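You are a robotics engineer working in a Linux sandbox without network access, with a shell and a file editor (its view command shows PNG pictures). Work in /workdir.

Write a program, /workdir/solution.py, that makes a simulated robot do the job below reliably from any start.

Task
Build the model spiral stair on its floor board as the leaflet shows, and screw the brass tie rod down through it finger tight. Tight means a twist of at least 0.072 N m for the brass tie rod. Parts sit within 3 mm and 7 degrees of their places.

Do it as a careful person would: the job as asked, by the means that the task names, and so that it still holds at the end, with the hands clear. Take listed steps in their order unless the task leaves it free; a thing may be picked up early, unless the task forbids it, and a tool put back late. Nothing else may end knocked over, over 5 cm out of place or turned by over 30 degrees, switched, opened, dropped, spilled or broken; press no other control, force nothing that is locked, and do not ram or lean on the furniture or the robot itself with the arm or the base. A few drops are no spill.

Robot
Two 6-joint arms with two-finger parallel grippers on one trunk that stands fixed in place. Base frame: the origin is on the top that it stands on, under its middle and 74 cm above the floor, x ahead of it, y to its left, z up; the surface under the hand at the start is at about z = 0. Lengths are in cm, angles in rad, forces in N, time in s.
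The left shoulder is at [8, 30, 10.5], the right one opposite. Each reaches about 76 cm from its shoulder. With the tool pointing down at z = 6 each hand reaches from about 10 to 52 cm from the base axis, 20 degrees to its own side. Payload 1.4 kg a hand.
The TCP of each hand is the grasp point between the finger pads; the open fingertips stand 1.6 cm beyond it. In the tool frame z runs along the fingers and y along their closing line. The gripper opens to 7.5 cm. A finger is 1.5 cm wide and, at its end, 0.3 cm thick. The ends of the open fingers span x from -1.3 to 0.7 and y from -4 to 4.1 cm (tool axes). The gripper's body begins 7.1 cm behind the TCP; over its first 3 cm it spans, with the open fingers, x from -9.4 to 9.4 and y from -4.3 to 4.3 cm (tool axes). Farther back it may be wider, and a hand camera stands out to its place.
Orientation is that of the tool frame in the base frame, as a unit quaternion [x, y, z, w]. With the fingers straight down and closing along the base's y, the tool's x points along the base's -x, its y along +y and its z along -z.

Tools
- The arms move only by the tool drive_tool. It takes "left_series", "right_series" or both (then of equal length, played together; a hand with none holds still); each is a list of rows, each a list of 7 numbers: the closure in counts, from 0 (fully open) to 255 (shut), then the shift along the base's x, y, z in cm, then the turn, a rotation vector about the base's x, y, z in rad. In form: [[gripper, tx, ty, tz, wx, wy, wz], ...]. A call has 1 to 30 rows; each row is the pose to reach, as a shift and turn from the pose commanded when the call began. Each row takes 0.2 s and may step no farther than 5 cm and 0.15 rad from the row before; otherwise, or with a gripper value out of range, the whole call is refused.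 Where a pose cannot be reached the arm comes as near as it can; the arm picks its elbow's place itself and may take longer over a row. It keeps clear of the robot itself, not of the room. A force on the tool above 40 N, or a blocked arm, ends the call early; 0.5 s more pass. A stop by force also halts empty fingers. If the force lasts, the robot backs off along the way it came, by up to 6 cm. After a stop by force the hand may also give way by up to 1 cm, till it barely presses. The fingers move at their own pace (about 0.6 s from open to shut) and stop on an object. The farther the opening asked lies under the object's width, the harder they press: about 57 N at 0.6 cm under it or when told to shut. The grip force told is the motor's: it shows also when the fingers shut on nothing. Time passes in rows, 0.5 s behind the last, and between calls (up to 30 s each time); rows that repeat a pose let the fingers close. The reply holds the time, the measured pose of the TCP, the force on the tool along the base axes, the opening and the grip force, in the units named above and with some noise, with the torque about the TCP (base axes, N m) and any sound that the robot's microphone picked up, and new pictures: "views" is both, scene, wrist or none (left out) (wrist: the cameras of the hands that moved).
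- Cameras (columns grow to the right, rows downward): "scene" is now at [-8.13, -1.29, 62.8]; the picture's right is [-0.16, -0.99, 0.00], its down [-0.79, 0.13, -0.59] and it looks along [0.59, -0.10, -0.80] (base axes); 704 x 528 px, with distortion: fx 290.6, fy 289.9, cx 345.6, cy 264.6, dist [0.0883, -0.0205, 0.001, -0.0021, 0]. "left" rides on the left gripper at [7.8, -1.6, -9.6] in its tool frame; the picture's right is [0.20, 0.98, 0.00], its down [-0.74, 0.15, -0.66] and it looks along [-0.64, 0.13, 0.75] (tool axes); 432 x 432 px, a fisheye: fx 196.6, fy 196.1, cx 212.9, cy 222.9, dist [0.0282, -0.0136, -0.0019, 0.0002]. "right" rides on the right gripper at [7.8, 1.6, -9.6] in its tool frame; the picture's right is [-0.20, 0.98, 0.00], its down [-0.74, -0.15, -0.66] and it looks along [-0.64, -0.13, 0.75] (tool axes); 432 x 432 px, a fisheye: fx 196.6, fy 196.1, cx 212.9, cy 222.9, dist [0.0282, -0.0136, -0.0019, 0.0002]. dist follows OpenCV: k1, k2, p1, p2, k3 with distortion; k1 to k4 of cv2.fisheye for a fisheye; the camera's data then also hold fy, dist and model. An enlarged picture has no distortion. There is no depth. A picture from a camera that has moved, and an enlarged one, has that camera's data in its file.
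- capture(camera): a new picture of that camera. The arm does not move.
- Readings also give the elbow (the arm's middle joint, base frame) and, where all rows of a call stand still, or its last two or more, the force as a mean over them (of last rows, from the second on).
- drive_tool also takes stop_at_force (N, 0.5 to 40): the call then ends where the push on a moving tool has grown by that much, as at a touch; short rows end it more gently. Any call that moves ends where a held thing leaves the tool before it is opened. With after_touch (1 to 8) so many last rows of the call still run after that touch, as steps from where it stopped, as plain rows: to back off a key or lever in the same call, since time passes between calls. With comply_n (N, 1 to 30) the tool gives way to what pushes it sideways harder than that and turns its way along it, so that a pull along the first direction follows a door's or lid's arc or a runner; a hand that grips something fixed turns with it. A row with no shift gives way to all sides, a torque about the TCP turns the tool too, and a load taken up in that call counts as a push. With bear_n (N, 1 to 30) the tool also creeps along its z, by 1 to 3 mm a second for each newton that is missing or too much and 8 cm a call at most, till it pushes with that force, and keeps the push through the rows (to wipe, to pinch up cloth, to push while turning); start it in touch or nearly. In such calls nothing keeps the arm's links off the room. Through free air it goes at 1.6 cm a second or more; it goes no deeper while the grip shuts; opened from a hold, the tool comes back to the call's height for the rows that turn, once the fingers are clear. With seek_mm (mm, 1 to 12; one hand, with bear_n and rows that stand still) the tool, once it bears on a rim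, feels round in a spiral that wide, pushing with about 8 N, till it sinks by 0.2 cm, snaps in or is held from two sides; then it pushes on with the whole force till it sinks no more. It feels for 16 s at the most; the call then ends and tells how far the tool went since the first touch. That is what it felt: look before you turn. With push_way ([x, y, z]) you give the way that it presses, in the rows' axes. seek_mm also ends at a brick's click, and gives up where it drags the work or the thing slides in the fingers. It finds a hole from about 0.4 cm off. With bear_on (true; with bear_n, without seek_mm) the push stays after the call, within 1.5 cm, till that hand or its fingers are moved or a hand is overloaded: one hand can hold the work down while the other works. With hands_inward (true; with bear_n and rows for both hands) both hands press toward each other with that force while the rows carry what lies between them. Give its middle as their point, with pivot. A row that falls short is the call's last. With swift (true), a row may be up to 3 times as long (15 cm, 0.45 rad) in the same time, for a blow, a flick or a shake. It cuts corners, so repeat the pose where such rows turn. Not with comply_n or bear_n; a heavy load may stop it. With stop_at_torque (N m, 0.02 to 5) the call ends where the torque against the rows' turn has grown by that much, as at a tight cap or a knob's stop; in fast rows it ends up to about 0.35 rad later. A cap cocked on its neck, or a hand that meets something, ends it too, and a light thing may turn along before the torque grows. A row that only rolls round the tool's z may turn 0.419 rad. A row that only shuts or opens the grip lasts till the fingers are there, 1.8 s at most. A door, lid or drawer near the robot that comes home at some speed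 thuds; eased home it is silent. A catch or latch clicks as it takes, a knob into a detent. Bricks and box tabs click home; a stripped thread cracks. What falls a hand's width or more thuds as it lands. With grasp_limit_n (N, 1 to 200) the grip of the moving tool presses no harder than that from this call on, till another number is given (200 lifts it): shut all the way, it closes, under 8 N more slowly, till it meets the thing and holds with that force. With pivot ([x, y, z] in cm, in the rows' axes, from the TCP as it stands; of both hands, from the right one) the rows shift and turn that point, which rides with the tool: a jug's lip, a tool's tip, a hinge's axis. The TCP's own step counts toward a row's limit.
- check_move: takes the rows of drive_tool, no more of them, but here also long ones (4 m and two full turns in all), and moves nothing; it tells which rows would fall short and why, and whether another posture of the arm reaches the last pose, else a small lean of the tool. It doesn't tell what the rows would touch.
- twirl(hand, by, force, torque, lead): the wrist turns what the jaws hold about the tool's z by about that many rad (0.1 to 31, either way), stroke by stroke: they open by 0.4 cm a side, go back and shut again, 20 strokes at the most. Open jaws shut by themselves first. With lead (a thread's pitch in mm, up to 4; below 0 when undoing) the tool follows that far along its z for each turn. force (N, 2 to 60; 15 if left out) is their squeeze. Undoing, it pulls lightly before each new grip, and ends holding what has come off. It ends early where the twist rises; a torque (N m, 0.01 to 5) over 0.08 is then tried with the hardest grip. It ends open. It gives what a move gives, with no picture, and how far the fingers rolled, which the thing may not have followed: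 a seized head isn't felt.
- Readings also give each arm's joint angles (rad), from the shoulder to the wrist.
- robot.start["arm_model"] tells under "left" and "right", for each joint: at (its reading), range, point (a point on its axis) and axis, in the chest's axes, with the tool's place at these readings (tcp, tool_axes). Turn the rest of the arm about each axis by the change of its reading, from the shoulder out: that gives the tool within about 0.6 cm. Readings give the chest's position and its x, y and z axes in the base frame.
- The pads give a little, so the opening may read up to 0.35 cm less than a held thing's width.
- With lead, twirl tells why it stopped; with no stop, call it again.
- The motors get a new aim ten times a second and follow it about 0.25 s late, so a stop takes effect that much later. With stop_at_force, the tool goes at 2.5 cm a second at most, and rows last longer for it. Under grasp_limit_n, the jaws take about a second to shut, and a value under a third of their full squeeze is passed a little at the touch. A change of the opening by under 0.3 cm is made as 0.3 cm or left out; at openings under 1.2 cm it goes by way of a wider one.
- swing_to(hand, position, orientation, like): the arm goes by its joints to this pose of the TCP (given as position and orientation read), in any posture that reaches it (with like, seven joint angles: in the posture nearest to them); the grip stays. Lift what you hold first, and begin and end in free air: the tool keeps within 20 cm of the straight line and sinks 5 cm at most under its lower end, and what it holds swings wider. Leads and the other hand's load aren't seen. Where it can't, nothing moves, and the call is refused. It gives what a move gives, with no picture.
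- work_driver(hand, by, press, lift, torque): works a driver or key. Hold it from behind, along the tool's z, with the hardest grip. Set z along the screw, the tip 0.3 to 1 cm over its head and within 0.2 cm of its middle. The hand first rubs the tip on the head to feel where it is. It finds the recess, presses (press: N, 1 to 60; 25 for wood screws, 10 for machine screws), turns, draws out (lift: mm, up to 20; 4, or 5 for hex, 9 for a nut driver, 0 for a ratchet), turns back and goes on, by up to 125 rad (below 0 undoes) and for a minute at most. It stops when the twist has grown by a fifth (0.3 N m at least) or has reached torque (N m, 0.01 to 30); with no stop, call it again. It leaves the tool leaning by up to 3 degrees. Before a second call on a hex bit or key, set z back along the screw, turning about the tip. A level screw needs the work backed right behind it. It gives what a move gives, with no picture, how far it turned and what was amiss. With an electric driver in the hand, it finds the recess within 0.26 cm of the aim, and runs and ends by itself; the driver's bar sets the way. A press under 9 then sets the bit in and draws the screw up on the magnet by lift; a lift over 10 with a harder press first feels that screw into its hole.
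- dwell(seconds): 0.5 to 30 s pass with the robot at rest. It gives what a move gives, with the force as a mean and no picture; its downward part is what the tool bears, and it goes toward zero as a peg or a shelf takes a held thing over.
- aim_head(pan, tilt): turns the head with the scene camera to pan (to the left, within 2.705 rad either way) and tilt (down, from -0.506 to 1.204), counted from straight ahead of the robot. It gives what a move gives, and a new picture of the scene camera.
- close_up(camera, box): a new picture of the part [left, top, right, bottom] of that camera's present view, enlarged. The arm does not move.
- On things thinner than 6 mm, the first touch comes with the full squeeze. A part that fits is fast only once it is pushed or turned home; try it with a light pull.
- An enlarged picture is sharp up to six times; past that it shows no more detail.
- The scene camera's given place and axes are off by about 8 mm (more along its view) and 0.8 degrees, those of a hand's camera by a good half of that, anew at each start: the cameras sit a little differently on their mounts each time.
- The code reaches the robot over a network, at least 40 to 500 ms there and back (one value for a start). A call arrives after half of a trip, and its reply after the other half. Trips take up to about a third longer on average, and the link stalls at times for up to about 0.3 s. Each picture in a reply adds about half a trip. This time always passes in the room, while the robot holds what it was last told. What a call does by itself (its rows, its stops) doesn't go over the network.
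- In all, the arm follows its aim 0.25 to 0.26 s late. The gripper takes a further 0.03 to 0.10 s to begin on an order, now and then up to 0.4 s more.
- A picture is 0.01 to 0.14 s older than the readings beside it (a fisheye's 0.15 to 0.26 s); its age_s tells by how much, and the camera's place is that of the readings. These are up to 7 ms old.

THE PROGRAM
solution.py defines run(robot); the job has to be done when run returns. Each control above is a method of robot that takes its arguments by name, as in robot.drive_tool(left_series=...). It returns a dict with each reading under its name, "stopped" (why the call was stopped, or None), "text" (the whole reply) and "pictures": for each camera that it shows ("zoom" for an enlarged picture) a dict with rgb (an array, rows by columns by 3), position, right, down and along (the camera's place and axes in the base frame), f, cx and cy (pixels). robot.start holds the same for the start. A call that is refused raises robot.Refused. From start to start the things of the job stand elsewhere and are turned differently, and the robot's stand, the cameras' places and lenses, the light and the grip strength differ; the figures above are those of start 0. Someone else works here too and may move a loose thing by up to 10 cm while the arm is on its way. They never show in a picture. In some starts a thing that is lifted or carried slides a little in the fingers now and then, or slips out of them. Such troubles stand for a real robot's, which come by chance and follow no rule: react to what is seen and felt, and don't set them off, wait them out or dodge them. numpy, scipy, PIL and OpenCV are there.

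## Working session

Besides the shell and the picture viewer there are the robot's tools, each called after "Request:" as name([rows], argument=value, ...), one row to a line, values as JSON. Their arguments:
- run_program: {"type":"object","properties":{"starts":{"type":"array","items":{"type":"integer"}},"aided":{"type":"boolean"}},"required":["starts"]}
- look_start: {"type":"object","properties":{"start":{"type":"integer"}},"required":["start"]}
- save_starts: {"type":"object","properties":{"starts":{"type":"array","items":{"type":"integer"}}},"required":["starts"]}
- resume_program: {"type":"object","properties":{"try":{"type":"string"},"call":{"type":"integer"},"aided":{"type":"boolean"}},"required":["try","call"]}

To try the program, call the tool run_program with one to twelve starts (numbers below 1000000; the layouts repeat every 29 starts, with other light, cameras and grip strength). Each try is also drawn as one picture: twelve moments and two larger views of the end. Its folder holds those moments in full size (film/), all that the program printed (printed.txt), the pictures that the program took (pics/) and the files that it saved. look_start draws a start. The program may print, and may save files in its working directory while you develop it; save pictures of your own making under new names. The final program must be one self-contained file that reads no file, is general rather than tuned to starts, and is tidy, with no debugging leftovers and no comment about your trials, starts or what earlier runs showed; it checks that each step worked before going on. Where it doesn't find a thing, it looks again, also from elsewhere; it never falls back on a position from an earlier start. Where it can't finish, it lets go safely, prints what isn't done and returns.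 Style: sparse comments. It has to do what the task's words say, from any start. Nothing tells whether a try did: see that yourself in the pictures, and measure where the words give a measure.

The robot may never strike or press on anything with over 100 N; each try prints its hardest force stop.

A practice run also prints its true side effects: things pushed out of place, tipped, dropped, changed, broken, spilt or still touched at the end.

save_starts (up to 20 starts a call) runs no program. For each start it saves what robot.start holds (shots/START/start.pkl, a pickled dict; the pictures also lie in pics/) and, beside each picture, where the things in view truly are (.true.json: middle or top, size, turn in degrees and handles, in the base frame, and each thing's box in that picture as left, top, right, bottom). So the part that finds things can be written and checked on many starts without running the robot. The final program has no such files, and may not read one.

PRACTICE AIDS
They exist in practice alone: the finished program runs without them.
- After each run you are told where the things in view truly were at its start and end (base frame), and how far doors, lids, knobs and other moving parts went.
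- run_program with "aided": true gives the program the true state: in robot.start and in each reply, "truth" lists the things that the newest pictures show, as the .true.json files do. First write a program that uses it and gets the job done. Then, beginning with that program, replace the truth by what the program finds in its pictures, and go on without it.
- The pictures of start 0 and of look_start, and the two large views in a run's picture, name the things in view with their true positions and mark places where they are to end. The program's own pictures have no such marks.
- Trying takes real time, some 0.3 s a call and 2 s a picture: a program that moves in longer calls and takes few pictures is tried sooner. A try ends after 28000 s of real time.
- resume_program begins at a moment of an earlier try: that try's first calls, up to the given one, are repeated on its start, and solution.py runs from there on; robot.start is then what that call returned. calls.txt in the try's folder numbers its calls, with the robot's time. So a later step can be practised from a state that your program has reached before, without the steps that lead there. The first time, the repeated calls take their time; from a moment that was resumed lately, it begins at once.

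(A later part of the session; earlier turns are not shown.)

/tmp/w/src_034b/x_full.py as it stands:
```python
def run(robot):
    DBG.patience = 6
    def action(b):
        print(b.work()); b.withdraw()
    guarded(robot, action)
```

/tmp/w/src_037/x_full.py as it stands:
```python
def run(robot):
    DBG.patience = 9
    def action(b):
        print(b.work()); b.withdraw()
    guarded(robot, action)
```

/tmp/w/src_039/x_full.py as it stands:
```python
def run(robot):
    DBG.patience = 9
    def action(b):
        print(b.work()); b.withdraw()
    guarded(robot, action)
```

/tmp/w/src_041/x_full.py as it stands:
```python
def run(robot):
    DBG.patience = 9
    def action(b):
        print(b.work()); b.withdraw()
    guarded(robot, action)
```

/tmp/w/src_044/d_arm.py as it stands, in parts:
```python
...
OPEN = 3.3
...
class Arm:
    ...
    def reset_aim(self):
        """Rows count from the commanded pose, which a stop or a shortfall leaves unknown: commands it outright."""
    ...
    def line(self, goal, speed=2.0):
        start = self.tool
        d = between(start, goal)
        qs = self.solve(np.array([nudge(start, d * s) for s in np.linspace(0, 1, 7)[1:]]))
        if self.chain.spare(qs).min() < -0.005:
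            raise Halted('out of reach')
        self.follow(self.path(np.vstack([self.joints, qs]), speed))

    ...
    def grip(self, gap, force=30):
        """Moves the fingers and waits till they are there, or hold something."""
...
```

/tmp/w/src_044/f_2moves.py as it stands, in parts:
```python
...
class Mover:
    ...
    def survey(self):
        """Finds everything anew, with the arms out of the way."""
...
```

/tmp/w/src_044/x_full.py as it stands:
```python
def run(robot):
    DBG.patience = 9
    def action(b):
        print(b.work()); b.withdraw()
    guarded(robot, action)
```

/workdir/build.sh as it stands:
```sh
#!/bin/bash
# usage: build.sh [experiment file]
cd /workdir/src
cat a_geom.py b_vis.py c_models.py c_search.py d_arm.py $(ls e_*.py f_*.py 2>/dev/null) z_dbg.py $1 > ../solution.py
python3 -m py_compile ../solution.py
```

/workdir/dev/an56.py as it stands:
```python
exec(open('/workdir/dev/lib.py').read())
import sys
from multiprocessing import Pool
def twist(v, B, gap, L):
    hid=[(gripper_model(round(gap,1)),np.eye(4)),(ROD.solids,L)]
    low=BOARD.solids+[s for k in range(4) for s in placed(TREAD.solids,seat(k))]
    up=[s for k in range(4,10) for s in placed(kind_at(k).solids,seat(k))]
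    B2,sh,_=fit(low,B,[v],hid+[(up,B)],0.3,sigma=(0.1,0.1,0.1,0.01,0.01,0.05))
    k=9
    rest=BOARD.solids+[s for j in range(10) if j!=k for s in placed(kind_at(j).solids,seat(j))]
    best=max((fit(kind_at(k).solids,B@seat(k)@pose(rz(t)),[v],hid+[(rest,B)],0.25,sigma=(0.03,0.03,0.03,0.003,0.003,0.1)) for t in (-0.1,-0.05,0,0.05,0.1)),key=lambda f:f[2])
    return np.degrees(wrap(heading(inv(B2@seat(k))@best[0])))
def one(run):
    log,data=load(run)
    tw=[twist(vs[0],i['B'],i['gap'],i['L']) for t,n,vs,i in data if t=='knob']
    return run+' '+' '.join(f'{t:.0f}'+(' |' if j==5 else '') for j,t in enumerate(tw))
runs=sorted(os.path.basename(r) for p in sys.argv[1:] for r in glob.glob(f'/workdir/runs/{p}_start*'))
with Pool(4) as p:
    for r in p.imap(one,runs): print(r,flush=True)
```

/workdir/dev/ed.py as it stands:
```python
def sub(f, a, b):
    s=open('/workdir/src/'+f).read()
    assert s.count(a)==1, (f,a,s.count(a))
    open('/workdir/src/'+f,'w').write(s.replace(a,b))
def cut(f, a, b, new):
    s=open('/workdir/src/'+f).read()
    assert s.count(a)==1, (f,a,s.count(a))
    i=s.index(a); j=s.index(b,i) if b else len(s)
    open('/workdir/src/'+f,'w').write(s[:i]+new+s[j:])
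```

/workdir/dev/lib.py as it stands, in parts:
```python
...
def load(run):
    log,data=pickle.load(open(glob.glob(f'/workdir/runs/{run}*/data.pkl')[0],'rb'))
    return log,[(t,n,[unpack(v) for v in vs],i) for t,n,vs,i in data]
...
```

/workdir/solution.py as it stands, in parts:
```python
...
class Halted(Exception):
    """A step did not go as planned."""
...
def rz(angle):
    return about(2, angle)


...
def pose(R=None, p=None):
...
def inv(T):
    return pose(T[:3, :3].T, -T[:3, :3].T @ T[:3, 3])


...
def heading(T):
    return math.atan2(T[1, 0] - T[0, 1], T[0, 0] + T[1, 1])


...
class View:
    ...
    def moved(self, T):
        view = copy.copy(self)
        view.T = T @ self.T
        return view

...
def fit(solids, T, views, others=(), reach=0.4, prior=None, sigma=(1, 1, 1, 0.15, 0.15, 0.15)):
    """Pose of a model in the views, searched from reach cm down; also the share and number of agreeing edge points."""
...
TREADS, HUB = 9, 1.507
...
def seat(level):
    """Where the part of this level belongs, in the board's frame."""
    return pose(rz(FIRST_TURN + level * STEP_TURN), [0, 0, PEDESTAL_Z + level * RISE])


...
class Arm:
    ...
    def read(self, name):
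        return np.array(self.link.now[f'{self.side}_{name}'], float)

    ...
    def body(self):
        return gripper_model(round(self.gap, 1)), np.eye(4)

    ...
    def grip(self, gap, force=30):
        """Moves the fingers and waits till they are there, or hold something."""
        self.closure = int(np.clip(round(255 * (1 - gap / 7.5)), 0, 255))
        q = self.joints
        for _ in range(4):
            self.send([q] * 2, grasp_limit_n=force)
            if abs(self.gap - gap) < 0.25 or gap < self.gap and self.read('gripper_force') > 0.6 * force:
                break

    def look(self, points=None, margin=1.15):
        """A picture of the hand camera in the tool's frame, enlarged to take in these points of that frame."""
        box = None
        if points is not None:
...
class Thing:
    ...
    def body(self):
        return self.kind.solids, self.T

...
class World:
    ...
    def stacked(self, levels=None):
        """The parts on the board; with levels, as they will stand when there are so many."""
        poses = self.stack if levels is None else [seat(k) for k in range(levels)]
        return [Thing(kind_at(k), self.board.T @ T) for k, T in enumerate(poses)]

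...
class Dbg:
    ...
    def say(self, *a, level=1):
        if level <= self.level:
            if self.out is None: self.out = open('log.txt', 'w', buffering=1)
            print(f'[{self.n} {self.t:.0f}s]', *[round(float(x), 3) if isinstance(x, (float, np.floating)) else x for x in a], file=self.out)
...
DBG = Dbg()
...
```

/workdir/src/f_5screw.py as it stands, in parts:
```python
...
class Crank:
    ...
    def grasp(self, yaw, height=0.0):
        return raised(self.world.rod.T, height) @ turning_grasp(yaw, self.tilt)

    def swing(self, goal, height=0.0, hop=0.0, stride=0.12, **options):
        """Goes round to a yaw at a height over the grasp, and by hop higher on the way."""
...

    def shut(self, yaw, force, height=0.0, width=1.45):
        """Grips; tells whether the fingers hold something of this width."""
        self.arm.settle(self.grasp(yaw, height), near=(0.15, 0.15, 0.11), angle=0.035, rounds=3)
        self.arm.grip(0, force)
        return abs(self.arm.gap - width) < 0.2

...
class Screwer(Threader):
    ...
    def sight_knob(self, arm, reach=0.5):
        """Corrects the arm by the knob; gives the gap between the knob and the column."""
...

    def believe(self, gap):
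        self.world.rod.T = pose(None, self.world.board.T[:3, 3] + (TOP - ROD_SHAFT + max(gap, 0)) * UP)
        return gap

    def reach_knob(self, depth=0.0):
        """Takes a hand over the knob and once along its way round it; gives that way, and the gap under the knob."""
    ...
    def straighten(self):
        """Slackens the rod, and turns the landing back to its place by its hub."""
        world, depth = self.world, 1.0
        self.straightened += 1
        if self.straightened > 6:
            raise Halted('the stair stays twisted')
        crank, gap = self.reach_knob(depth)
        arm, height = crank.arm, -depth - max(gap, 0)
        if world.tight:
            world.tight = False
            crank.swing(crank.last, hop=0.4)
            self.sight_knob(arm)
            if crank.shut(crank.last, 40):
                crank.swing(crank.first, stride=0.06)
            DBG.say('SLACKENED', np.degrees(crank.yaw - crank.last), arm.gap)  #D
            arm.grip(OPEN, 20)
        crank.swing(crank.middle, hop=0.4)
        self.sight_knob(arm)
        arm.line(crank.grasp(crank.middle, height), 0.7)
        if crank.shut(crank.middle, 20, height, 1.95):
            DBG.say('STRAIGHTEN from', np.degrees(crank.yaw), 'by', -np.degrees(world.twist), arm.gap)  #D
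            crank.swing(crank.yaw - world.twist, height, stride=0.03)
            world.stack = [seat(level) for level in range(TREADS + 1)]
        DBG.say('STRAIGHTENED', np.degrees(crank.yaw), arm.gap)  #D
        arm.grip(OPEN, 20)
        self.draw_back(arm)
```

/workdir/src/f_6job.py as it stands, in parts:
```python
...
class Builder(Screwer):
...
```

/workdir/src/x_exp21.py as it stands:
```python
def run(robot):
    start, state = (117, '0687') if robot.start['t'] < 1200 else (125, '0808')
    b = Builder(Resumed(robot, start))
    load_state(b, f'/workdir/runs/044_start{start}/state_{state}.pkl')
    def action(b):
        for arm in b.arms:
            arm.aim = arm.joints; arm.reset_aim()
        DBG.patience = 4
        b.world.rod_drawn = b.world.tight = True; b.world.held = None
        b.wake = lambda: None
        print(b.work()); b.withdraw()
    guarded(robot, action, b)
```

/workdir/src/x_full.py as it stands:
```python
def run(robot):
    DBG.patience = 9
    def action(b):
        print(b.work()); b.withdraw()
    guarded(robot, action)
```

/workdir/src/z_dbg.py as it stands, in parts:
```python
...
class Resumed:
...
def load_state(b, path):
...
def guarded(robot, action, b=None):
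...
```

```bash
cd /workdir && cat > /tmp/w/e4.py <<'E'
exec(open('/workdir/dev/ed.py').read())
sub('f_5screw.py','''    def believe(self, gap):''','''    def sight_twist(self, arm):
        """How far the landing is turned from its place, by a hand camera."""
        world, view, turns = self.world, arm.look().moved(arm.tool), []
        things = [world.board] + world.stacked(TREADS + 1)
        for thing in things[0], things[-1]:
            hiding = [(arm.body()[0], arm.tool), world.rod.body] + [t.body for t in things if t is not thing]
            T, share, _ = max((fit(thing.kind.solids, thing.T @ pose(rz(turn)), [view], hiding, 0.3, sigma=(0.1, 0.1, 0.1, 0.005, 0.005, 0.1))
                               for turn in np.linspace(-0.2, 0.2, 9)), key=lambda f: f[2])
            DBG.say('sight twist', thing.kind.name, np.degrees(heading(inv(thing.T) @ T)), share)  #D
            if share < 0.5:
                raise Halted(f'the {thing.kind.name} is not to be seen')
            turns.append(heading(inv(thing.T) @ T))
        return turns[1] - turns[0]

    def believe(self, gap):''')
cut('f_5screw.py','''            DBG.say('STRAIGHTEN from\'''','''        DBG.say('STRAIGHTENED\'''','''            for _ in range(4):
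                twist = self.sight_twist(arm)
                DBG.say('STRAIGHTEN from', np.degrees(crank.yaw), 'by', -np.degrees(twist), arm.gap)  #D
                if abs(twist) < 0.025:
                    world.stack = [seat(level) for level in range(TREADS + 1)]
                    break
                crank.swing(crank.yaw - np.clip(twist, -0.1, 0.1), height, stride=0.03)
''')
E
python3 /tmp/w/e4.py; ./build.sh x_exp21.py; python3 dev/undef.py solution.py | grep -v "unused local"; grep -n "def straighten" -A36 src/f_5screw.py
```

```text
unused globals ['os', 'run', 'standing_grasps']
unused methods []
149:    def straighten(self):
150-        """Slackens the rod, and turns the landing back to its place by its hub."""
151-        world, depth = self.world, 1.0
152-        self.straightened += 1
153-        if self.straightened > 6:
154-            raise Halted('the stair stays twisted')
155-        crank, gap = self.reach_knob(depth)
156-        arm, height = crank.arm, -depth - max(gap, 0)
157-        if world.tight:
158-            world.tight = False
159-            crank.swing(crank.last, hop=0.4)
160-            self.sight_knob(arm)
161-            if crank.shut(crank.last, 40):
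162-                crank.swing(crank.first, stride=0.06)
163-            DBG.say('SLACKENED', np.degrees(crank.yaw - crank.last), arm.gap)  #D
164-            arm.grip(OPEN, 20)
165-        crank.swing(crank.middle, hop=0.4)
166-        self.sight_knob(arm)
167-        arm.line(crank.grasp(crank.middle, height), 0.7)
168-        if crank.shut(crank.middle, 20, height, 1.95):
169-            for _ in range(4):
170-                twist = self.sight_twist(arm)
171-                DBG.say('STRAIGHTEN from', np.degrees(crank.yaw), 'by', -np.degrees(twist), arm.gap)  #D
172-                if abs(twist) < 0.025:
173-                    world.stack = [seat(level) for level in range(TREADS + 1)]
174-                    break
175-                crank.swing(crank.yaw - np.clip(twist, -0.1, 0.1), height, stride=0.03)
176-        DBG.say('STRAIGHTENED', np.degrees(crank.yaw), arm.gap)  #D
177-        arm.grip(OPEN, 20)
178-        self.draw_back(arm)
```

Request:
resume_program(try="044_start125", call=808)

```text
start 125: the program ran to its end; ended at 1600 s after 182 calls; force stops 0; side effects: none; picture: runs/048_start125/film.png
truly, at the start (base frame, cm): stair floor board middle [31.1, -9.3, 3.2], turned -88.0 degrees; stair tread middle [26.2, 8.7, 3.3], turned 179.0 degrees; stair tread middle [20.1, -28.9, 3.3], turned 88.0 degrees; stair tread middle [15.8, -16.3, 3.3], turned -61.0 degrees; stair tread middle [46.0, -16.9, 3.3], turned -15.0 degrees; stair tread middle [15.2, 16.3, 3.3], turned 65.0 degrees; stair tread middle [31.6, -33.6, 3.3], turned -36.0 degrees; stair tread middle [45.0, 5.5, 3.3], turned 5.0 degrees; stair tread middle [33.3, -24.8, 3.3], turned -20.0 degrees; stair tread middle [41.9, 15.7, 3.3], turned -74.0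 degrees; stair landing middle [48.6, -28.1, 3.4], turned -112.0 degrees; brass tie rod middle [25.4, 19.1, 9.6], turned 90.0 degrees; fire log pack middle [35.0, 35.0, 0.9], turned -82.0 degrees; brick panel pack middle [24.5, 35.0, 0.8], turned -10.0 degrees; brown card box right lid wing middle [32.5, 45.9, 0.2], turned to 0.0 degrees (shut 90.0, open 0.0); brown card box right back ear middle [23.8, 44.8, 0.2], turned to 0.0 degrees (shut 90.0, open 0.0)
truly, at the end (base frame, cm): stair floor board middle [30.9, -9.4, 3.2], turned -86.0 degrees; stair tread middle [28.3, -9.6, 8.0], turned -177.0 degrees; stair tread middle [28.7, -10.9, 9.5], turned -147.0 degrees; stair tread middle [29.7, -11.8, 11.0], turned -117.0 degrees; stair tread middle [28.6, -8.3, 6.5], turned 153.0 degrees; stair tread middle [33.5, -9.2, 17.0], turned 6.0 degrees; stair tread middle [32.9, -7.9, 18.5], turned 38.0 degrees; stair tread middle [33.2, -10.6, 15.5], turned -26.0 degrees; stair tread middle [32.3, -11.6, 14.0], turned -56.0 degrees; stair tread middle [31.0, -12.0, 12.5], turned -87.0 degrees; stair landing middle [30.0, -6.4, 20.0], turned 70.0 degrees; brass tie rod middle [30.9, -9.4, 11.3], turned 66.0 degrees; brown card box back wall middle [23.8, 55.0, 0.2], turned to -0.0 degrees (shut 90.0, open 0.0); brown card box middle [14.8, 55.0, 0.2], turned -90.0 degrees; red doll t-shirt middle [35.8, -57.8, 2.0], its own corners (two of the hem, then the upper outer ends) [[31.4, -55.7, 0.1], [34.6, -56.1, 0.2], [29.6, -54.8, 0.3], [38.9, -63.2, 0.1]], the middle of its top edge [36.6, -50.9, 0.2], 28% lying open; brown card box right back ear middle [23.8, 44.8, 0.2], turned to 0.0 degrees (shut 90.0, open 0.0)
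truly, parts that move: brown card box right lid wing turns from 90 (shut) to 0 (open) degrees: 0 at the start, 0 to 0 on the way, 0 at the end; brown card box right back ear turns from 90 (shut) to 0 (open) degrees: 0 at the start, 0 to 0 on the way, 0 at the end; brown card box back wall turns from 90 (shut) to 0 (open) degrees: -0 at the start, -0 to -0 on the way, -0 at the end; brown card box lid turns from 90 (shut) to 0 (open) degrees: -0 at the start, -0 to -0 on the way, -0 at the end
None
real 564 cpu 60 stack 10 tight True twist 6.0 3 []
```

```bash
cd /workdir && grep -E "STRAIGHT|SLACK|stack level|STROKE|turn plan|twist" runs/048_start125/log.txt | cut -c1-190; python3 dev/an56.py 048; ls runs/048_start125/pics | grep png | head -40
```

```text
[8 1317s] stack level 9 [-0.96 -0.21 -0.   -0.12 -0.09  5.5 ] 0.868 413
[9 1317s] turn plan -2.756 right 0.5 [100.  10.]
[33 1365s] SLACKENED 89.852 1.44
[41 1374s] sight twist floor board 1.276 0.959
[41 1374s] sight twist landing 7.205 0.889
[41 1374s] STRAIGHTEN from 54.715 by -5.929 1.93
[43 1378s] sight twist floor board 1.415 0.989
[43 1378s] sight twist landing 7.992 0.954
[43 1378s] STRAIGHTEN from 49.509 by -6.577 1.93
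[45 1381s] sight twist floor board 1.267 0.999
[45 1381s] sight twist landing 7.246 0.874
[45 1381s] STRAIGHTEN from 44.487 by -5.979 1.89
[47 1384s] sight twist floor board 1.081 0.988
[47 1384s] sight twist landing 6.992 0.935
[47 1384s] STRAIGHTEN from 39.604 by -5.911 1.93
[48 1387s] STRAIGHTENED 34.18 1.93
[56 1397s] stack level 9 [-0.67 -0.28 -0.   -0.13 -0.09  6.13] 0.844 383
[57 1397s] turn plan -2.64 right 0.5 [100.  10.]
[82 1439s] sight twist floor board 1.844 0.927
[82 1439s] sight twist landing 7.669 0.887
[82 1439s] STRAIGHTEN from 54.946 by -5.825 1.96
[84 1443s] sight twist floor board 1.737 0.995
[84 1443s] sight twist landing 7.81 0.924
[84 1443s] STRAIGHTEN from 49.276 by -6.074 1.93
[86 1446s] sight twist floor board 1.587 0.995
[86 1446s] sight twist landing 7.612 0.93
[86 1446s] STRAIGHTEN from 43.968 by -6.024 1.89
[88 1449s] sight twist floor board 1.451 0.998
[88 1449s] sight twist landing 7.337 0.934
[88 1449s] STRAIGHTEN from 38.775 by -5.886 1.89
[89 1452s] STRAIGHTENED 33.301 1.93
[97 1462s] stack level 9 [-0.62 -0.36 -0.   -0.13 -0.1   6.13] 0.843 389
[98 1462s] turn plan -2.641 right 0.5 [100.  10.]
[124 1505s] sight twist floor board 1.234 0.953
[124 1505s] sight twist landing 7.516 0.895
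[124 1505s] STRAIGHTEN from 55.17 by -6.282 1.93
[126 1509s] sight twist floor board 1.18 0.989
[126 1509s] sight twist landing 7.278 0.901
[126 1509s] STRAIGHTEN from 50.039 by -6.099 1.93
[128 1512s] sight twist floor board 1.097 0.991
[128 1512s] sight twist landing 7.083 0.899
[128 1512s] STRAIGHTEN from 45.027 by -5.986 1.89
[130 1515s] sight twist floor board 1.033 0.987
[130 1515s] sight twist landing 7.002 0.926
[130 1515s] STRAIGHTEN from 40.062 by -5.968 1.89
[131 1518s] STRAIGHTENED 34.891 1.89
[139 1528s] stack level 9 [-0.68 -0.36 -0.   -0.12 -0.08  6.21] 0.842 385
[140 1528s] turn plan -3.674 right 0.4 [ 90. -10.]
[166 1575s] STROKE 75 gap 0.027 grip 1.47 33.9 stopped True M [ 0.19 -0.02 -0.03] [] [] []
[173 1585s] STROKE 7 gap 0.013 grip 1.44 33.5 stopped True M [-0.03  0.22  0.16] [] [] []
[181 1596s] stack level 9 [-0.79 -0.36 -0.   -0.12 -0.08  6.03] 0.854 384
048_start125 5 5 5 5 5 5 | 5 5 5 5 5 5 6 6 5 5 5 6 6 6 6 5 5 6 6 6 5 6 6 6
1000_right.png
1006_scene.png
1007_zoom.png
1008_zoom.png
1009_zoom.png
1010_zoom.png
1013_right.png
1014_zoom.png
1016_right.png
1017_zoom.png
1019_right.png
1020_zoom.png
1022_right.png
1023_zoom.png
1025_right.png
1026_zoom.png
1028_right.png
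1029_zoom.png
1031_right.png
1032_zoom.png
1039_right.png
1040_zoom.png
1048_scene.png
1049_zoom.png
1050_zoom.png
1051_zoom.png
1052_zoom.png
874_scene.png
875_zoom.png
876_zoom.png
877_zoom.png
878_zoom.png
881_right.png
882_zoom.png
884_right.png
885_zoom.png
887_right.png
888_zoom.png
890_right.png
891_zoom.png
```

```bash
cd /workdir && ls runs/048_start125/pics | grep png | sort -n | sed -n 14,32p | tr '\n' ' '; python3 - <<'E'
exec(open('/workdir/dev/lib.py').read())
log,data=pickle.load(open('/workdir/runs/048_start125/data.pkl','rb'))
for i,(n,a,r) in enumerate(log[28:50],29):
    print(i,n,{k:(len(v) if 'series' in k else v) for k,v in a.items()},r.get('right_position'),r.get('right_finger_gap'),r.get('right_gripper_force'),r.get('right_contact_force'),r.get('right_wrist_torque'))
E
```

```text
893_right.png 894_zoom.png 896_right.png 897_zoom.png 899_right.png 900_zoom.png 905_right.png 906_zoom.png 910_right.png 912_right.png 914_right.png 916_right.png 923_scene.png 924_zoom.png 925_zoom.png 926_zoom.png 927_zoom.png 930_right.png 931_zoom.png 29 drive_tool {'right_series': 17} [30.87, -8.92, 20.34] 2.52 0.1 [0.7, 1.6, 1.5] [-0.06, 0.06, 0.02]
30 capture {'camera': 'right'} None None None None None
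31 close_up {'camera': 'right', 'box': [158, 149, 247, 237]} None None None None None
32 drive_tool {'right_series': 2, 'grasp_limit_n': 40} [30.89, -8.89, 20.33] 1.44 33.9 [-0.3, -0.1, -0.6] [0.15, 0.02, 0.04]
33 drive_tool {'right_series': 29} [31.05, -9.13, 20.12] 1.44 33.7 [2.5, 1.2, 1.3] [-0.06, 0.06, -0.06]
34 drive_tool {'right_series': 2, 'grasp_limit_n': 20} [31.03, -9.12, 20.11] 3.33 0.0 [0.3, 0.1, -0.2] [0.01, 0.03, 0.02]
35 drive_tool {'right_series': 10} [31.05, -9.14, 20.26] 3.33 0.0 [1.1, -0.2, -0.5] [0.04, -0.01, 0.01]
36 capture {'camera': 'right'} None None None None None
37 close_up {'camera': 'right', 'box': [159, 143, 256, 240]} None None None None None
38 drive_tool {'right_series': 6} [31.0, -9.11, 19.33] 3.33 0.1 [-0.4, 0.8, 0.6] [-0.05, 0.06, -0.02]
39 drive_tool {'right_series': 2, 'grasp_limit_n': 20} [31.0, -9.1, 19.31] 2.13 0.3 [-1.9, -0.2, -0.1] [-0.01, -0.09, 0.03]
40 drive_tool {'right_series': 2, 'grasp_limit_n': 20} [30.97, -9.09, 19.31] 1.93 16.9 [-0.3, 0.0, -0.9] [-0.06, -0.07, 0.0]
41 capture {'camera': 'right'} None None None None None
42 drive_tool {'right_series': 7} [30.9, -8.95, 19.36] 1.93 16.1 [0.3, -0.6, 0.6] [0.04, -0.02, 0.04]
43 capture {'camera': 'right'} None None None None None
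44 drive_tool {'right_series': 7} [30.95, -8.9, 19.37] 1.89 16.9 [0.6, -0.1, 1.1] [-0.01, -0.03, 0.08]
45 capture {'camera': 'right'} None None None None None
46 drive_tool {'right_series': 7} [30.99, -8.95, 19.35] 1.93 16.5 [2.0, 1.9, 0.4] [-0.12, 0.05, 0.03]
47 capture {'camera': 'right'} None None None None None
48 drive_tool {'right_series': 7} [30.94, -8.95, 19.37] 1.93 16.8 [1.4, 2.6, 2.0] [-0.05, 0.05, 0.0]
49 drive_tool {'right_series': 2, 'grasp_limit_n': 20} [30.9, -8.91, 19.35] 3.33 0.1 [0.5, -0.3, 0.5] [-0.01, 0.02, 0.0]
50 drive_tool {'right_series': 10} [29.22, -10.09, 22.94] 3.33 0.0 [-0.5, 2.1, 1.1] [-0.08, -0.01, -0.05]
```

```bash
cd /workdir/runs/048_start125/pics && python3 - <<'E'
import cv2,numpy as np
ims=[cv2.resize(cv2.imread(f)[110:290,110:290],None,fx=3.5,fy=3.5,interpolation=cv2.INTER_CUBIC) for f in ('910_right.png','916_right.png')]
z=cv2.imread('906_zoom.png'); z=cv2.resize(z,(630,630))
cv2.imwrite('/tmp/w/m.png',np.hstack(ims+[z]))
E
```

```text
(no output)
```

View /tmp/w/m.png

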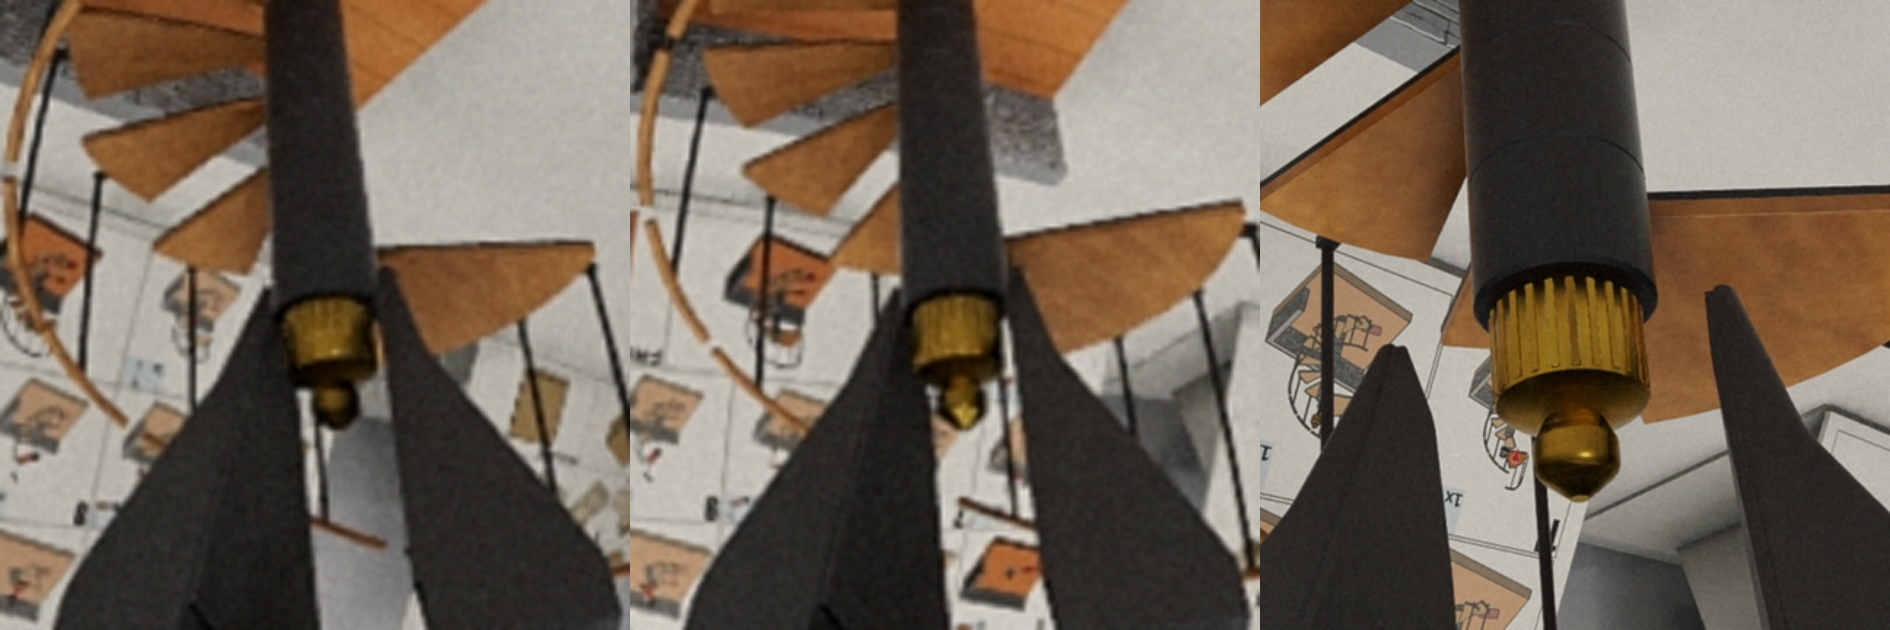

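```bash
cd /workdir && cat > src/x_exp22.py <<'E'
def run(robot):
    start, state = (117, '0687') if robot.start['t'] < 1200 else (125, '0808')
    b = Builder(Resumed(robot, start))
    load_state(b, f'/workdir/runs/044_start{start}/state_{state}.pkl')
    def action(b):
        for arm in b.arms:
            arm.aim = arm.joints; arm.reset_aim()
        b.world.rod_drawn = b.world.tight = True; b.world.held = None
        b.survey()
        crank, gap = b.reach_knob(1.0)
        arm = crank.arm
        def slacken():
            crank.swing(crank.last, hop=0.4); b.sight_knob(arm)
            crank.shut(crank.last, 40); crank.swing(crank.first, stride=0.09); arm.grip(OPEN, 20)
            crank.swing(crank.middle, hop=0.4); print('slackened; gap', b.sight_knob(arm))
        def trial(force, depth, by, stride):
            arm.line(crank.grasp(crank.middle, -depth), 0.7)
            crank.shut(crank.middle, force, -depth, 1.95)
            t0 = b.sight_twist(arm); y0 = crank.yaw
            crank.swing(crank.yaw + by, -depth, stride=stride)
            t1 = b.sight_twist(arm)
            print('force', force, 'depth', depth, 'stride', stride, 'hand', round(math.degrees(crank.yaw - y0), 1), 'twist', round(math.degrees(t0), 1), round(math.degrees(t1), 1), arm.gap, arm.read('gripper_force'), arm.read('wrist_torque'), arm.read('contact_force'))
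            arm.grip(OPEN, 20)
            crank.swing(crank.middle, -depth)
            return t1
        slacken()
        t = trial(20, 1.03, -0.1, 0.11)
        t = trial(45, 1.03, -0.1 * np.sign(t), 0.03)
        t = trial(20, 1.35, -0.1 * np.sign(t), 0.03)
        arm.line(crank.grasp(crank.middle), 0.7)
        slacken()
        t = trial(20, 1.03, -0.1 * np.sign(t), 0.03)
        t = trial(45, 1.03, -0.1 * np.sign(t), 0.03)
        t = trial(8, 1.03, -0.1 * np.sign(t), 0.03)
    guarded(robot, action, b)
E
./build.sh x_exp22.py
```

```text
(no output)
```

Request:
resume_program(try="044_start125", call=808)

```text
start 125: the program ran to its end; ended at 1447 s after 93 calls; force stops 0; side effects: none; picture: runs/049_start125/film.png
truly, at the start (base frame, cm): stair floor board middle [31.1, -9.3, 3.2], turned -88.0 degrees; stair tread middle [26.2, 8.7, 3.3], turned 179.0 degrees; stair tread middle [20.1, -28.9, 3.3], turned 88.0 degrees; stair tread middle [15.8, -16.3, 3.3], turned -61.0 degrees; stair tread middle [46.0, -16.9, 3.3], turned -15.0 degrees; stair tread middle [15.2, 16.3, 3.3], turned 65.0 degrees; stair tread middle [31.6, -33.6, 3.3], turned -36.0 degrees; stair tread middle [45.0, 5.5, 3.3], turned 5.0 degrees; stair tread middle [33.3, -24.8, 3.3], turned -20.0 degrees; stair tread middle [41.9, 15.7, 3.3], turned -74.0 degrees; stair landing middle [48.6, -28.1, 3.4], turned -112.0 degrees; brass tie rod middle [25.4, 19.1, 9.6], turned 90.0 degrees; fire log pack middle [35.0, 35.0, 0.9], turned -82.0 degrees; brick panel pack middle [24.5, 35.0, 0.8], turned -10.0 degrees; brown card box right lid wing middle [32.5, 45.9, 0.2], turned to 0.0 degrees (shut 90.0, open 0.0); brown card box right back ear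 middle [23.8, 44.8, 0.2], turned to 0.0 degrees (shut 90.0, open 0.0)
truly, at the end (base frame, cm): stair floor board middle [30.9, -9.5, 3.2], turned -86.0 degrees; stair tread middle [28.3, -9.6, 8.0], turned -177.0 degrees; stair tread middle [28.7, -10.9, 9.5], turned -147.0 degrees; stair tread middle [29.7, -11.8, 11.0], turned -117.0 degrees; stair tread middle [28.6, -8.3, 6.5], turned 154.0 degrees; stair tread middle [33.5, -9.3, 17.0], turned 4.0 degrees; stair tread middle [33.1, -8.0, 18.5], turned 34.0 degrees; stair tread middle [33.2, -10.6, 15.5], turned -26.0 degrees; stair tread middle [32.4, -11.6, 14.0], turned -56.0 degrees; stair tread middle [31.0, -12.0, 12.5], turned -87.0 degrees; stair landing middle [30.5, -6.3, 20.0], turned 63.0 degrees; brass tie rod middle [30.9, -9.5, 11.3], turned -126.0 degrees; brown card box back wall middle [23.8, 55.0, 0.2], turned to -0.0 degrees (shut 90.0, open 0.0); brown card box middle [14.8, 55.0, 0.2], turned -90.0 degrees; brown card box right back ear middle [23.8, 44.8, 0.2], turned to 0.0 degrees (shut 90.0, open 0.0); brown card box lid middle [32.3, 55.0, 0.2], turned to -0.0 degrees (shut 90.0, open 0.0)
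truly, parts that move: brown card box right lid wing turns from 90 (shut) to 0 (open) degrees: 0 at the start, 0 to 0 on the way, 0 at the end; brown card box right back ear turns from 90 (shut) to 0 (open) degrees: 0 at the start, 0 to 0 on the way, 0 at the end; brown card box back wall turns from 90 (shut) to 0 (open) degrees: -0 at the start, -0 to -0 on the way, -0 at the end; brown card box lid turns from 90 (shut) to 0 (open) degrees: -0 at the start, -0 to -0 on the way, -0 at the end
slackened; gap 0.046701341306913946
force 20 depth 1.03 stride 0.11 hand -5.1 twist 6.0 6.5 1.93 16.5 [ 0.   -0.11  0.02] [-0.3 -1.3  0.2]
force 45 depth 1.03 stride 0.03 hand -4.8 twist 5.9 3.9 1.89 42.1 [-0.09 -0.14  0.05] [-1.7 -0.8 -0.6]
force 20 depth 1.35 stride 0.03 hand -5.0 twist 4.4 2.8 1.93 16.2 [-0.03 -0.03  0.05] [0.  0.3 1.6]
slackened; gap 0.047245503923793564
force 20 depth 1.03 stride 0.03 hand -5.7 twist 3.8 -1.6 1.93 16.7 [0.02 0.02 0.02] [0.4 0.9 1.4]
force 45 depth 1.03 stride 0.03 hand 5.8 twist -1.7 4.4 1.89 40.0 [-0.05  0.03 -0.01] [0.4 0.9 0.7]
force 8 depth 1.03 stride 0.03 hand -5.6 twist 4.5 -1.5 1.96 8.3 [-0.05  0.05 -0.01] [1.9 1.2 2.7]
real 332 cpu 23 stack 10 tight True twist 5.5 0 []
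```

```bash
cd /workdir && cat > /tmp/w/e5.py <<'E'
exec(open('/workdir/dev/ed.py').read())
cut('f_5screw.py','''        arm, height = crank.arm, -depth - max(gap, 0)''','''            crank.swing(crank.last, hop=0.4)''','''        arm, height, world.tight = crank.arm, -depth - max(gap, 0), False
        for _ in range(math.ceil(4 / (crank.first - crank.last)) if gap < 0.15 else 0):
''')
sub('f_5screw.py','crank.swing(crank.first, stride=0.06)','crank.swing(crank.first, stride=0.09)')
sub('f_5screw.py','    def shut(self, yaw, force, height=0.0, width=1.45):','    def shut(self, yaw, force, height=0.0, width=1.45):')
E
python3 /tmp/w/e5.py; ./build.sh x_exp21.py; python3 dev/undef.py solution.py | grep -v "unused local"; grep -n "def straighten" -A30 src/f_5screw.py
```

```text
unused globals ['os', 'run', 'standing_grasps']
unused methods []
149:    def straighten(self):
150-        """Slackens the rod, and turns the landing back to its place by its hub."""
151-        world, depth = self.world, 1.0
152-        self.straightened += 1
153-        if self.straightened > 6:
154-            raise Halted('the stair stays twisted')
155-        crank, gap = self.reach_knob(depth)
156-        arm, height, world.tight = crank.arm, -depth - max(gap, 0), False
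157-        for _ in range(math.ceil(4 / (crank.first - crank.last)) if gap < 0.15 else 0):
158-            crank.swing(crank.last, hop=0.4)
159-            self.sight_knob(arm)
160-            if crank.shut(crank.last, 40):
161-                crank.swing(crank.first, stride=0.09)
162-            DBG.say('SLACKENED', np.degrees(crank.yaw - crank.last), arm.gap)  #D
163-            arm.grip(OPEN, 20)
164-        crank.swing(crank.middle, hop=0.4)
165-        self.sight_knob(arm)
166-        arm.line(crank.grasp(crank.middle, height), 0.7)
167-        if crank.shut(crank.middle, 20, height, 1.95):
168-            for _ in range(4):
169-                twist = self.sight_twist(arm)
170-                DBG.say('STRAIGHTEN from', np.degrees(crank.yaw), 'by', -np.degrees(twist), arm.gap)  #D
171-                if abs(twist) < 0.025:
172-                    world.stack = [seat(level) for level in range(TREADS + 1)]
173-                    break
174-                crank.swing(crank.yaw - np.clip(twist, -0.1, 0.1), height, stride=0.03)
175-        DBG.say('STRAIGHTENED', np.degrees(crank.yaw), arm.gap)  #D
176-        arm.grip(OPEN, 20)
177-        self.draw_back(arm)
```

Request:
resume_program(try="044_start125", call=808)

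```text
start 125: the program ran to its end; ended at 1565 s after 150 calls; force stops 0; side effects: none; picture: runs/050_start125/film.png
truly, at the start (base frame, cm): stair floor board middle [31.1, -9.3, 3.2], turned -88.0 degrees; stair tread middle [26.2, 8.7, 3.3], turned 179.0 degrees; stair tread middle [20.1, -28.9, 3.3], turned 88.0 degrees; stair tread middle [15.8, -16.3, 3.3], turned -61.0 degrees; stair tread middle [46.0, -16.9, 3.3], turned -15.0 degrees; stair tread middle [15.2, 16.3, 3.3], turned 65.0 degrees; stair tread middle [31.6, -33.6, 3.3], turned -36.0 degrees; stair tread middle [45.0, 5.5, 3.3], turned 5.0 degrees; stair tread middle [33.3, -24.8, 3.3], turned -20.0 degrees; stair tread middle [41.9, 15.7, 3.3], turned -74.0 degrees; stair landing middle [48.6, -28.1, 3.4], turned -112.0 degrees; brass tie rod middle [25.4, 19.1, 9.6], turned 90.0 degrees; fire log pack middle [35.0, 35.0, 0.9], turned -82.0 degrees; brick panel pack middle [24.5, 35.0, 0.8], turned -10.0 degrees; brown card box right lid wing middle [32.5, 45.9, 0.2], turned to 0.0 degrees (shut 90.0, open 0.0); brown card box right back ear middle [23.8, 44.8, 0.2], turned to 0.0 degrees (shut 90.0, open 0.0)
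truly, at the end (base frame, cm): stair floor board middle [30.8, -9.6, 3.2], turned -86.0 degrees; stair tread middle [28.2, -9.7, 8.0], turned -176.0 degrees; stair tread middle [28.6, -11.0, 9.5], turned -146.0 degrees; stair tread middle [29.6, -11.9, 11.0], turned -116.0 degrees; stair tread middle [28.5, -8.4, 6.5], turned 154.0 degrees; stair tread middle [33.4, -9.4, 17.0], turned 2.0 degrees; stair tread middle [33.0, -8.2, 18.5], turned 32.0 degrees; stair tread middle [33.1, -10.7, 15.5], turned -27.0 degrees; stair tread middle [32.2, -11.7, 14.0], turned -56.0 degrees; stair tread middle [31.0, -12.1, 12.5], turned -87.0 degrees; stair landing middle [30.4, -6.4, 20.0], turned 61.0 degrees; brass tie rod middle [30.8, -9.6, 11.3], turned 32.0 degrees; brown card box back wall middle [23.8, 55.0, 0.2], turned to -0.0 degrees (shut 90.0, open 0.0); brown card box middle [14.8, 55.0, 0.2], turned -90.0 degrees; red doll t-shirt middle [35.8, -57.8, 2.0], its own corners (two of the hem, then the upper outer ends) [[31.4, -55.7, 0.1], [34.6, -56.1, 0.2], [29.6, -54.8, 0.3], [38.9, -63.2, 0.1]], the middle of its top edge [36.6, -50.9, 0.2], 28% lying open; brown card box right back ear middle [23.8, 44.8, 0.2], turned to 0.0 degrees (shut 90.0, open 0.0)
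truly, parts that move: brown card box right lid wing turns from 90 (shut) to 0 (open) degrees: 0 at the start, 0 to 0 on the way, 0 at the end; brown card box right back ear turns from 90 (shut) to 0 (open) degrees: 0 at the start, 0 to 0 on the way, 0 at the end; brown card box back wall turns from 90 (shut) to 0 (open) degrees: -0 at the start, -0 to -0 on the way, -0 at the end; brown card box lid turns from 90 (shut) to 0 (open) degrees: -0 at the start, -0 to -0 on the way, -0 at the end
None
real 504 cpu 43 stack 10 tight True twist -3.0 1 []
```

```bash
cd /workdir && grep -E "STRAIGHT|SLACK|stack level|STROKE|turn plan" runs/050_start125/log.txt | cut -c1-190; python3 dev/an56.py 050
```

```text
[8 1317s] stack level 9 [-0.96 -0.21 -0.   -0.12 -0.09  5.5 ] 0.866 412
[9 1317s] turn plan -2.756 right 0.5 [100.  10.]
[34 1366s] SLACKENED 89.786 1.44
[40 1379s] SLACKENED 89.906 1.44
[46 1392s] SLACKENED 89.572 1.44
[54 1402s] STRAIGHTEN from 55.369 by -7.038 1.93
[56 1405s] STRAIGHTEN from 49.972 by -1.822 1.93
[58 1408s] STRAIGHTEN from 48.219 by 0.488 1.93
[58 1408s] STRAIGHTENED 48.219 1.93
[66 1418s] stack level 9 [-0.35 -0.39 -0.   -0.17 -0.07  0.27] 0.847 437
[67 1418s] turn plan -3.722 right 0.4 [ 90. -10.]
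[93 1461s] STROKE 0 gap 0.035 grip 1.82 37.5 stopped False M [0.02 0.03 0.02] [] [] []
[102 1479s] STROKE 100 gap 0.055 grip 1.44 36.3 stopped False M [ 0.06 -0.02  0.04] [] [] []
[110 1499s] STROKE 100 gap 0.039 grip 1.44 36.2 stopped False M [-0.06  0.01  0.05] [] [] []
[116 1516s] STROKE 100 gap 0.025 grip 1.44 32.3 stopped False M [0.09 0.07 0.  ] [] [] []
[125 1530s] STROKE 2 gap -0.0 grip 0.0 43.4 stopped False M [-0.04 -0.02  0.01] [] [] []
[133 1540s] STROKE 14 gap 0.005 grip 1.44 36.0 stopped True M [0.02 0.11 0.  ] [] [] []
[141 1550s] STROKE 13 gap 0.019 grip 1.44 35.3 stopped True M [0.02 0.08 0.  ] [] [] []
[149 1561s] stack level 9 [-0.87 -0.49 -0.   -0.12 -0.05 -2.98] 0.83 417
050_start125 5 5 5 5 5 5 | 5 6 7 6 1 2 0 1 0 1 1 1 0 -2 -3 -3 -2
```

```bash
cd /workdir && awk '/\[8[0-9] |\[9[0-9] |\[11[6-9] |\[12[0-9] |\[13[0-3] /' runs/050_start125/log.txt | cut -c1-210; grep -E "STROKE" runs/044_start125/log.txt | cut -c1-110 | tail -32
```

```text
[80 1442s] sight knob [-0.01  0.01  0.03] in hand [ 0.21 -0.01  2.05] 0.822 0.757 innov [-0.97 -0.34 -0.06 -0.17 -0.3  -1.04]
[83 1446s] sight knob [-0.   -0.    0.02] in hand [ 0.31 -0.04  2.21] 0.794 0.818 innov [ 0.1  -0.4   0.32  0.12 -0.17  0.09]
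[86 1450s] sight knob [ 0.02 -0.01  0.02] in hand [ 0.34 -0.28  2.23] 0.825 0.808 innov [-0.82 -1.3   0.26  0.28 -0.07  0.3 ]
[86 1450s] STATE crank
[89 1454s] sight knob [-0.01  0.    0.05] in hand [0.09 0.06 1.19] 0.841 0.802 innov [ 0.11  0.65 -0.56 -0.13 -0.04  0.05]
[89 1454s]     settle [-0.68 -0.8   2.95  0.34 -0.25  0.22]
[90 1457s]       pulse [ 0.   -9.81  0.    0.    0.   -1.37] got [ 0.09 -3.97  0.07  0.11  0.41 -4.46] slack [ 0.   18.33  0.    0.    0.   18.07]
[90 1457s]     settle [-0.59 -0.52  1.79  0.22  0.03 -0.02]
[91 1459s]       pulse [ 0.   -5.96  0.    0.    0.    2.18] got [ -1.76 -10.55   1.09  -0.68  -0.62   5.82] slack [ 0.   21.84  0.    0.    0.   15.85]
[91 1459s]     settle [ 0.22  0.45 -1.11 -0.15  0.34  0.38]
[92 1460s]       pulse [ 0.    3.84  0.    0.   -1.85 -3.03] got [ 1.09 13.53 -0.89  0.71 -6.05 -7.19] slack [ 0.   22.27  0.    0.   20.67 16.21]
[93 1461s] STROKE 0 gap 0.035 grip 1.82 37.5 stopped False M [0.02 0.03 0.02] [] [] []
[97 1464s] sight knob [ 0.01 -0.01  0.07] in hand [0.38 0.22 1.66] 0.885 0.875 innov [ 0.1   0.29  0.56 -0.23 -0.03 -0.64]
[97 1464s]     settle [-2.03 -1.56 -2.46  0.04  0.5   0.67]
[98 1467s]       pulse [ 0.    0.    8.28  5.81 -1.43 -7.8 ] got [-0.61  0.79 11.39 17.04 -1.82 -6.04] slack [ 0.    0.   17.14 28.   18.15 13.72]
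[98 1467s]     settle [ 2.5   1.92  1.37  0.96 -0.76  0.35]
[99 1469s]       pulse [ 0.    0.   -4.08 -9.48 -1.3  -4.96] got [ -0.51  -0.34 -15.5   -8.48  -7.19  -8.77] slack [ 0.    0.   31.01 15.48 17.92 14.78]
[99 1469s]     settle [-0.94 -1.65 -3.32 -0.19  0.3  -0.18]
[116 1516s] STROKE 100 gap 0.025 grip 1.44 32.3 stopped False M [0.09 0.07 0.  ] [] [] []
[120 1522s] sight knob [-0.   -0.   -0.01] in hand [ 0.08 -0.16  1.71] 0.739 0.681 innov [-0.26 -0.65  0.59  0.14 -0.25  0.79]
[120 1522s]     settle [ 1.55  1.35 -1.51  0.02  0.05 -0.44]
[121 1525s]       pulse [ 0.    5.76  0.   -6.78  0.    5.03] got [-0.41 11.   -0.49 -2.02  0.1   7.5 ] slack [ 0.   16.45  0.   15.96  0.   13.71]
[121 1525s]     settle [ 0.51  0.49  1.59  0.32 -0.5  -0.02]
[122 1527s]       pulse [ 0.    0.   -5.65  0.    0.    1.88] got [-0.33  0.14 -4.36 -0.3  -0.08 -0.41] slack [ 0.    0.   25.01  0.    0.   12.23]
[122 1527s]     settle [-0.22  0.07  0.44  0.16 -0.29 -0.03]
[124 1529s] STOPPED stopped in row 2 (right hand): the held thing left the tool; the commanded pose is now the measured one
[125 1530s] STROKE 2 gap -0.0 grip 0.0 43.4 stopped False M [-0.04 -0.02  0.01] [] [] []
[129 1533s] sight knob [ 0.01 -0.    0.01] in hand [0.33 0.12 1.66] 0.741 0.839 innov [ 0.17  2.17 -0.09 -0.25 -0.03 -0.52]
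[129 1533s]     settle [-1.11 -1.17 -2.12  0.33  0.11  0.85]
[130 1536s]       pulse [  0.     0.     7.36   2.68   0.   -10.02] got [-1.67  0.5   4.57 12.3  -0.41 -7.59] slack [ 0.    0.   15.39 22.    0.   12.49]
[130 1536s]     settle [ 1.19  1.39 -0.36  0.91 -0.53  0.54]
[132 1539s] STOPPED stopped in row 4 (right hand): the torque grew by the amount asked; the commanded pose is now the measured one
[133 1540s] STROKE 14 gap 0.005 grip 1.44 36.0 stopped True M [0.02 0.11 0.  ] [] [] []
[650 902s] STROKE 100 gap 0.435 grip 1.47 16.4 stopped False M [0.   0.04 0.03] [] [] []
[657 920s] STROKE 100 gap 0.416 grip 1.47 16.7 stopped False M [-0.09  0.04  0.01] [] [] []
[663 937s] STROKE 100 gap 0.396 grip 1.47 15.8 stopped False M [-0.08  0.03  0.02] [] [] []
[670 956s] STROKE 100 gap 0.377 grip 1.5 16.4 stopped False M [-0.04  0.07  0.06] [] [] []
[675 972s] STROKE 100 gap 0.357 grip 1.47 15.9 stopped False M [-0.02  0.06  0.02] [] [] []
[683 990s] STROKE 100 gap 0.344 grip 1.47 17.4 stopped False M [-0.09  0.1   0.03] [] [] []
[688 1007s] STROKE 100 gap 0.325 grip 1.5 16.5 stopped False M [-0.06  0.05  0.01] [] [] []
[693 1023s] STROKE 100 gap 0.305 grip 1.47 16.2 stopped False M [-0.02  0.05  0.05] [] [] []
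[702 1044s] STROKE 100 gap 0.298 grip 1.47 16.2 stopped False M [-0.09 -0.03  0.02] [] [] []
[708 1061s] STROKE 100 gap 0.279 grip 1.47 16.0 stopped False M [0.03 0.02 0.03] [] [] []
[715 1080s] STROKE 100 gap 0.259 grip 1.5 16.4 stopped False M [0.03 0.02 0.04] [] [] []
[720 1096s] STROKE 100 gap 0.24 grip 1.47 16.4 stopped False M [-0.03  0.03  0.02] [] [] []
[727 1114s] STROKE 100 gap 0.202 grip 1.47 16.1 stopped False M [-0.02  0.06  0.04] [] [] []
[734 1132s] STROKE 100 gap 0.179 grip 1.47 33.7 stopped False M [0.05 0.04 0.08] [] [] []
[741 1150s] STROKE 100 gap 0.161 grip 1.44 32.9 stopped False M [0.   0.07 0.03] [] [] []
[749 1170s] STROKE 100 gap 0.139 grip 1.44 33.4 stopped False M [0.1  0.   0.03] [] [] []
[757 1190s] STROKE 100 gap 0.122 grip 1.47 34.1 stopped False M [0.04 0.04 0.06] [] [] []
[763 1207s] STROKE 100 gap 0.107 grip 1.44 33.6 stopped False M [0.   0.11 0.08] [] [] []
[769 1225s] STROKE 100 gap 0.087 grip 1.44 33.4 stopped False M [-0.01  0.    0.06] [] [] []
[775 1241s] STROKE 100 gap 0.068 grip 1.47 37.5 stopped False M [ 0.18  0.01 -0.02] [] [] []
[781 1257s] STROKE 100 gap 0.124 grip 1.44 32.8 stopped False M [0.04 0.01 0.03] [] [] []
[788 1276s] STROKE 100 gap 0.05 grip 1.44 35.8 stopped False M [0.05 0.11 0.02] [] [] []
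[796 1291s] STROKE 39 gap 0.013 grip 1.44 35.1 stopped True M [ 0.03  0.03 -0.01] [] [] []
[806 1304s] STROKE 14 gap 0.007 grip 1.44 36.0 stopped True M [0.   0.09 0.01] [] [] []
```

```bash
cd /workdir && ./build.sh x_full.py; python3 dev/undef.py solution.py | grep -v "unused local"; rm -rf /tmp/w/src_051; cp -r src /tmp/w/src_051; df -h /workdir | tail -1
```

```text
unused globals ['Resumed', 'load_state', 'os', 'run', 'standing_grasps']
unused methods []
/dev/vda        252G  9.5G   72G  12% /
```

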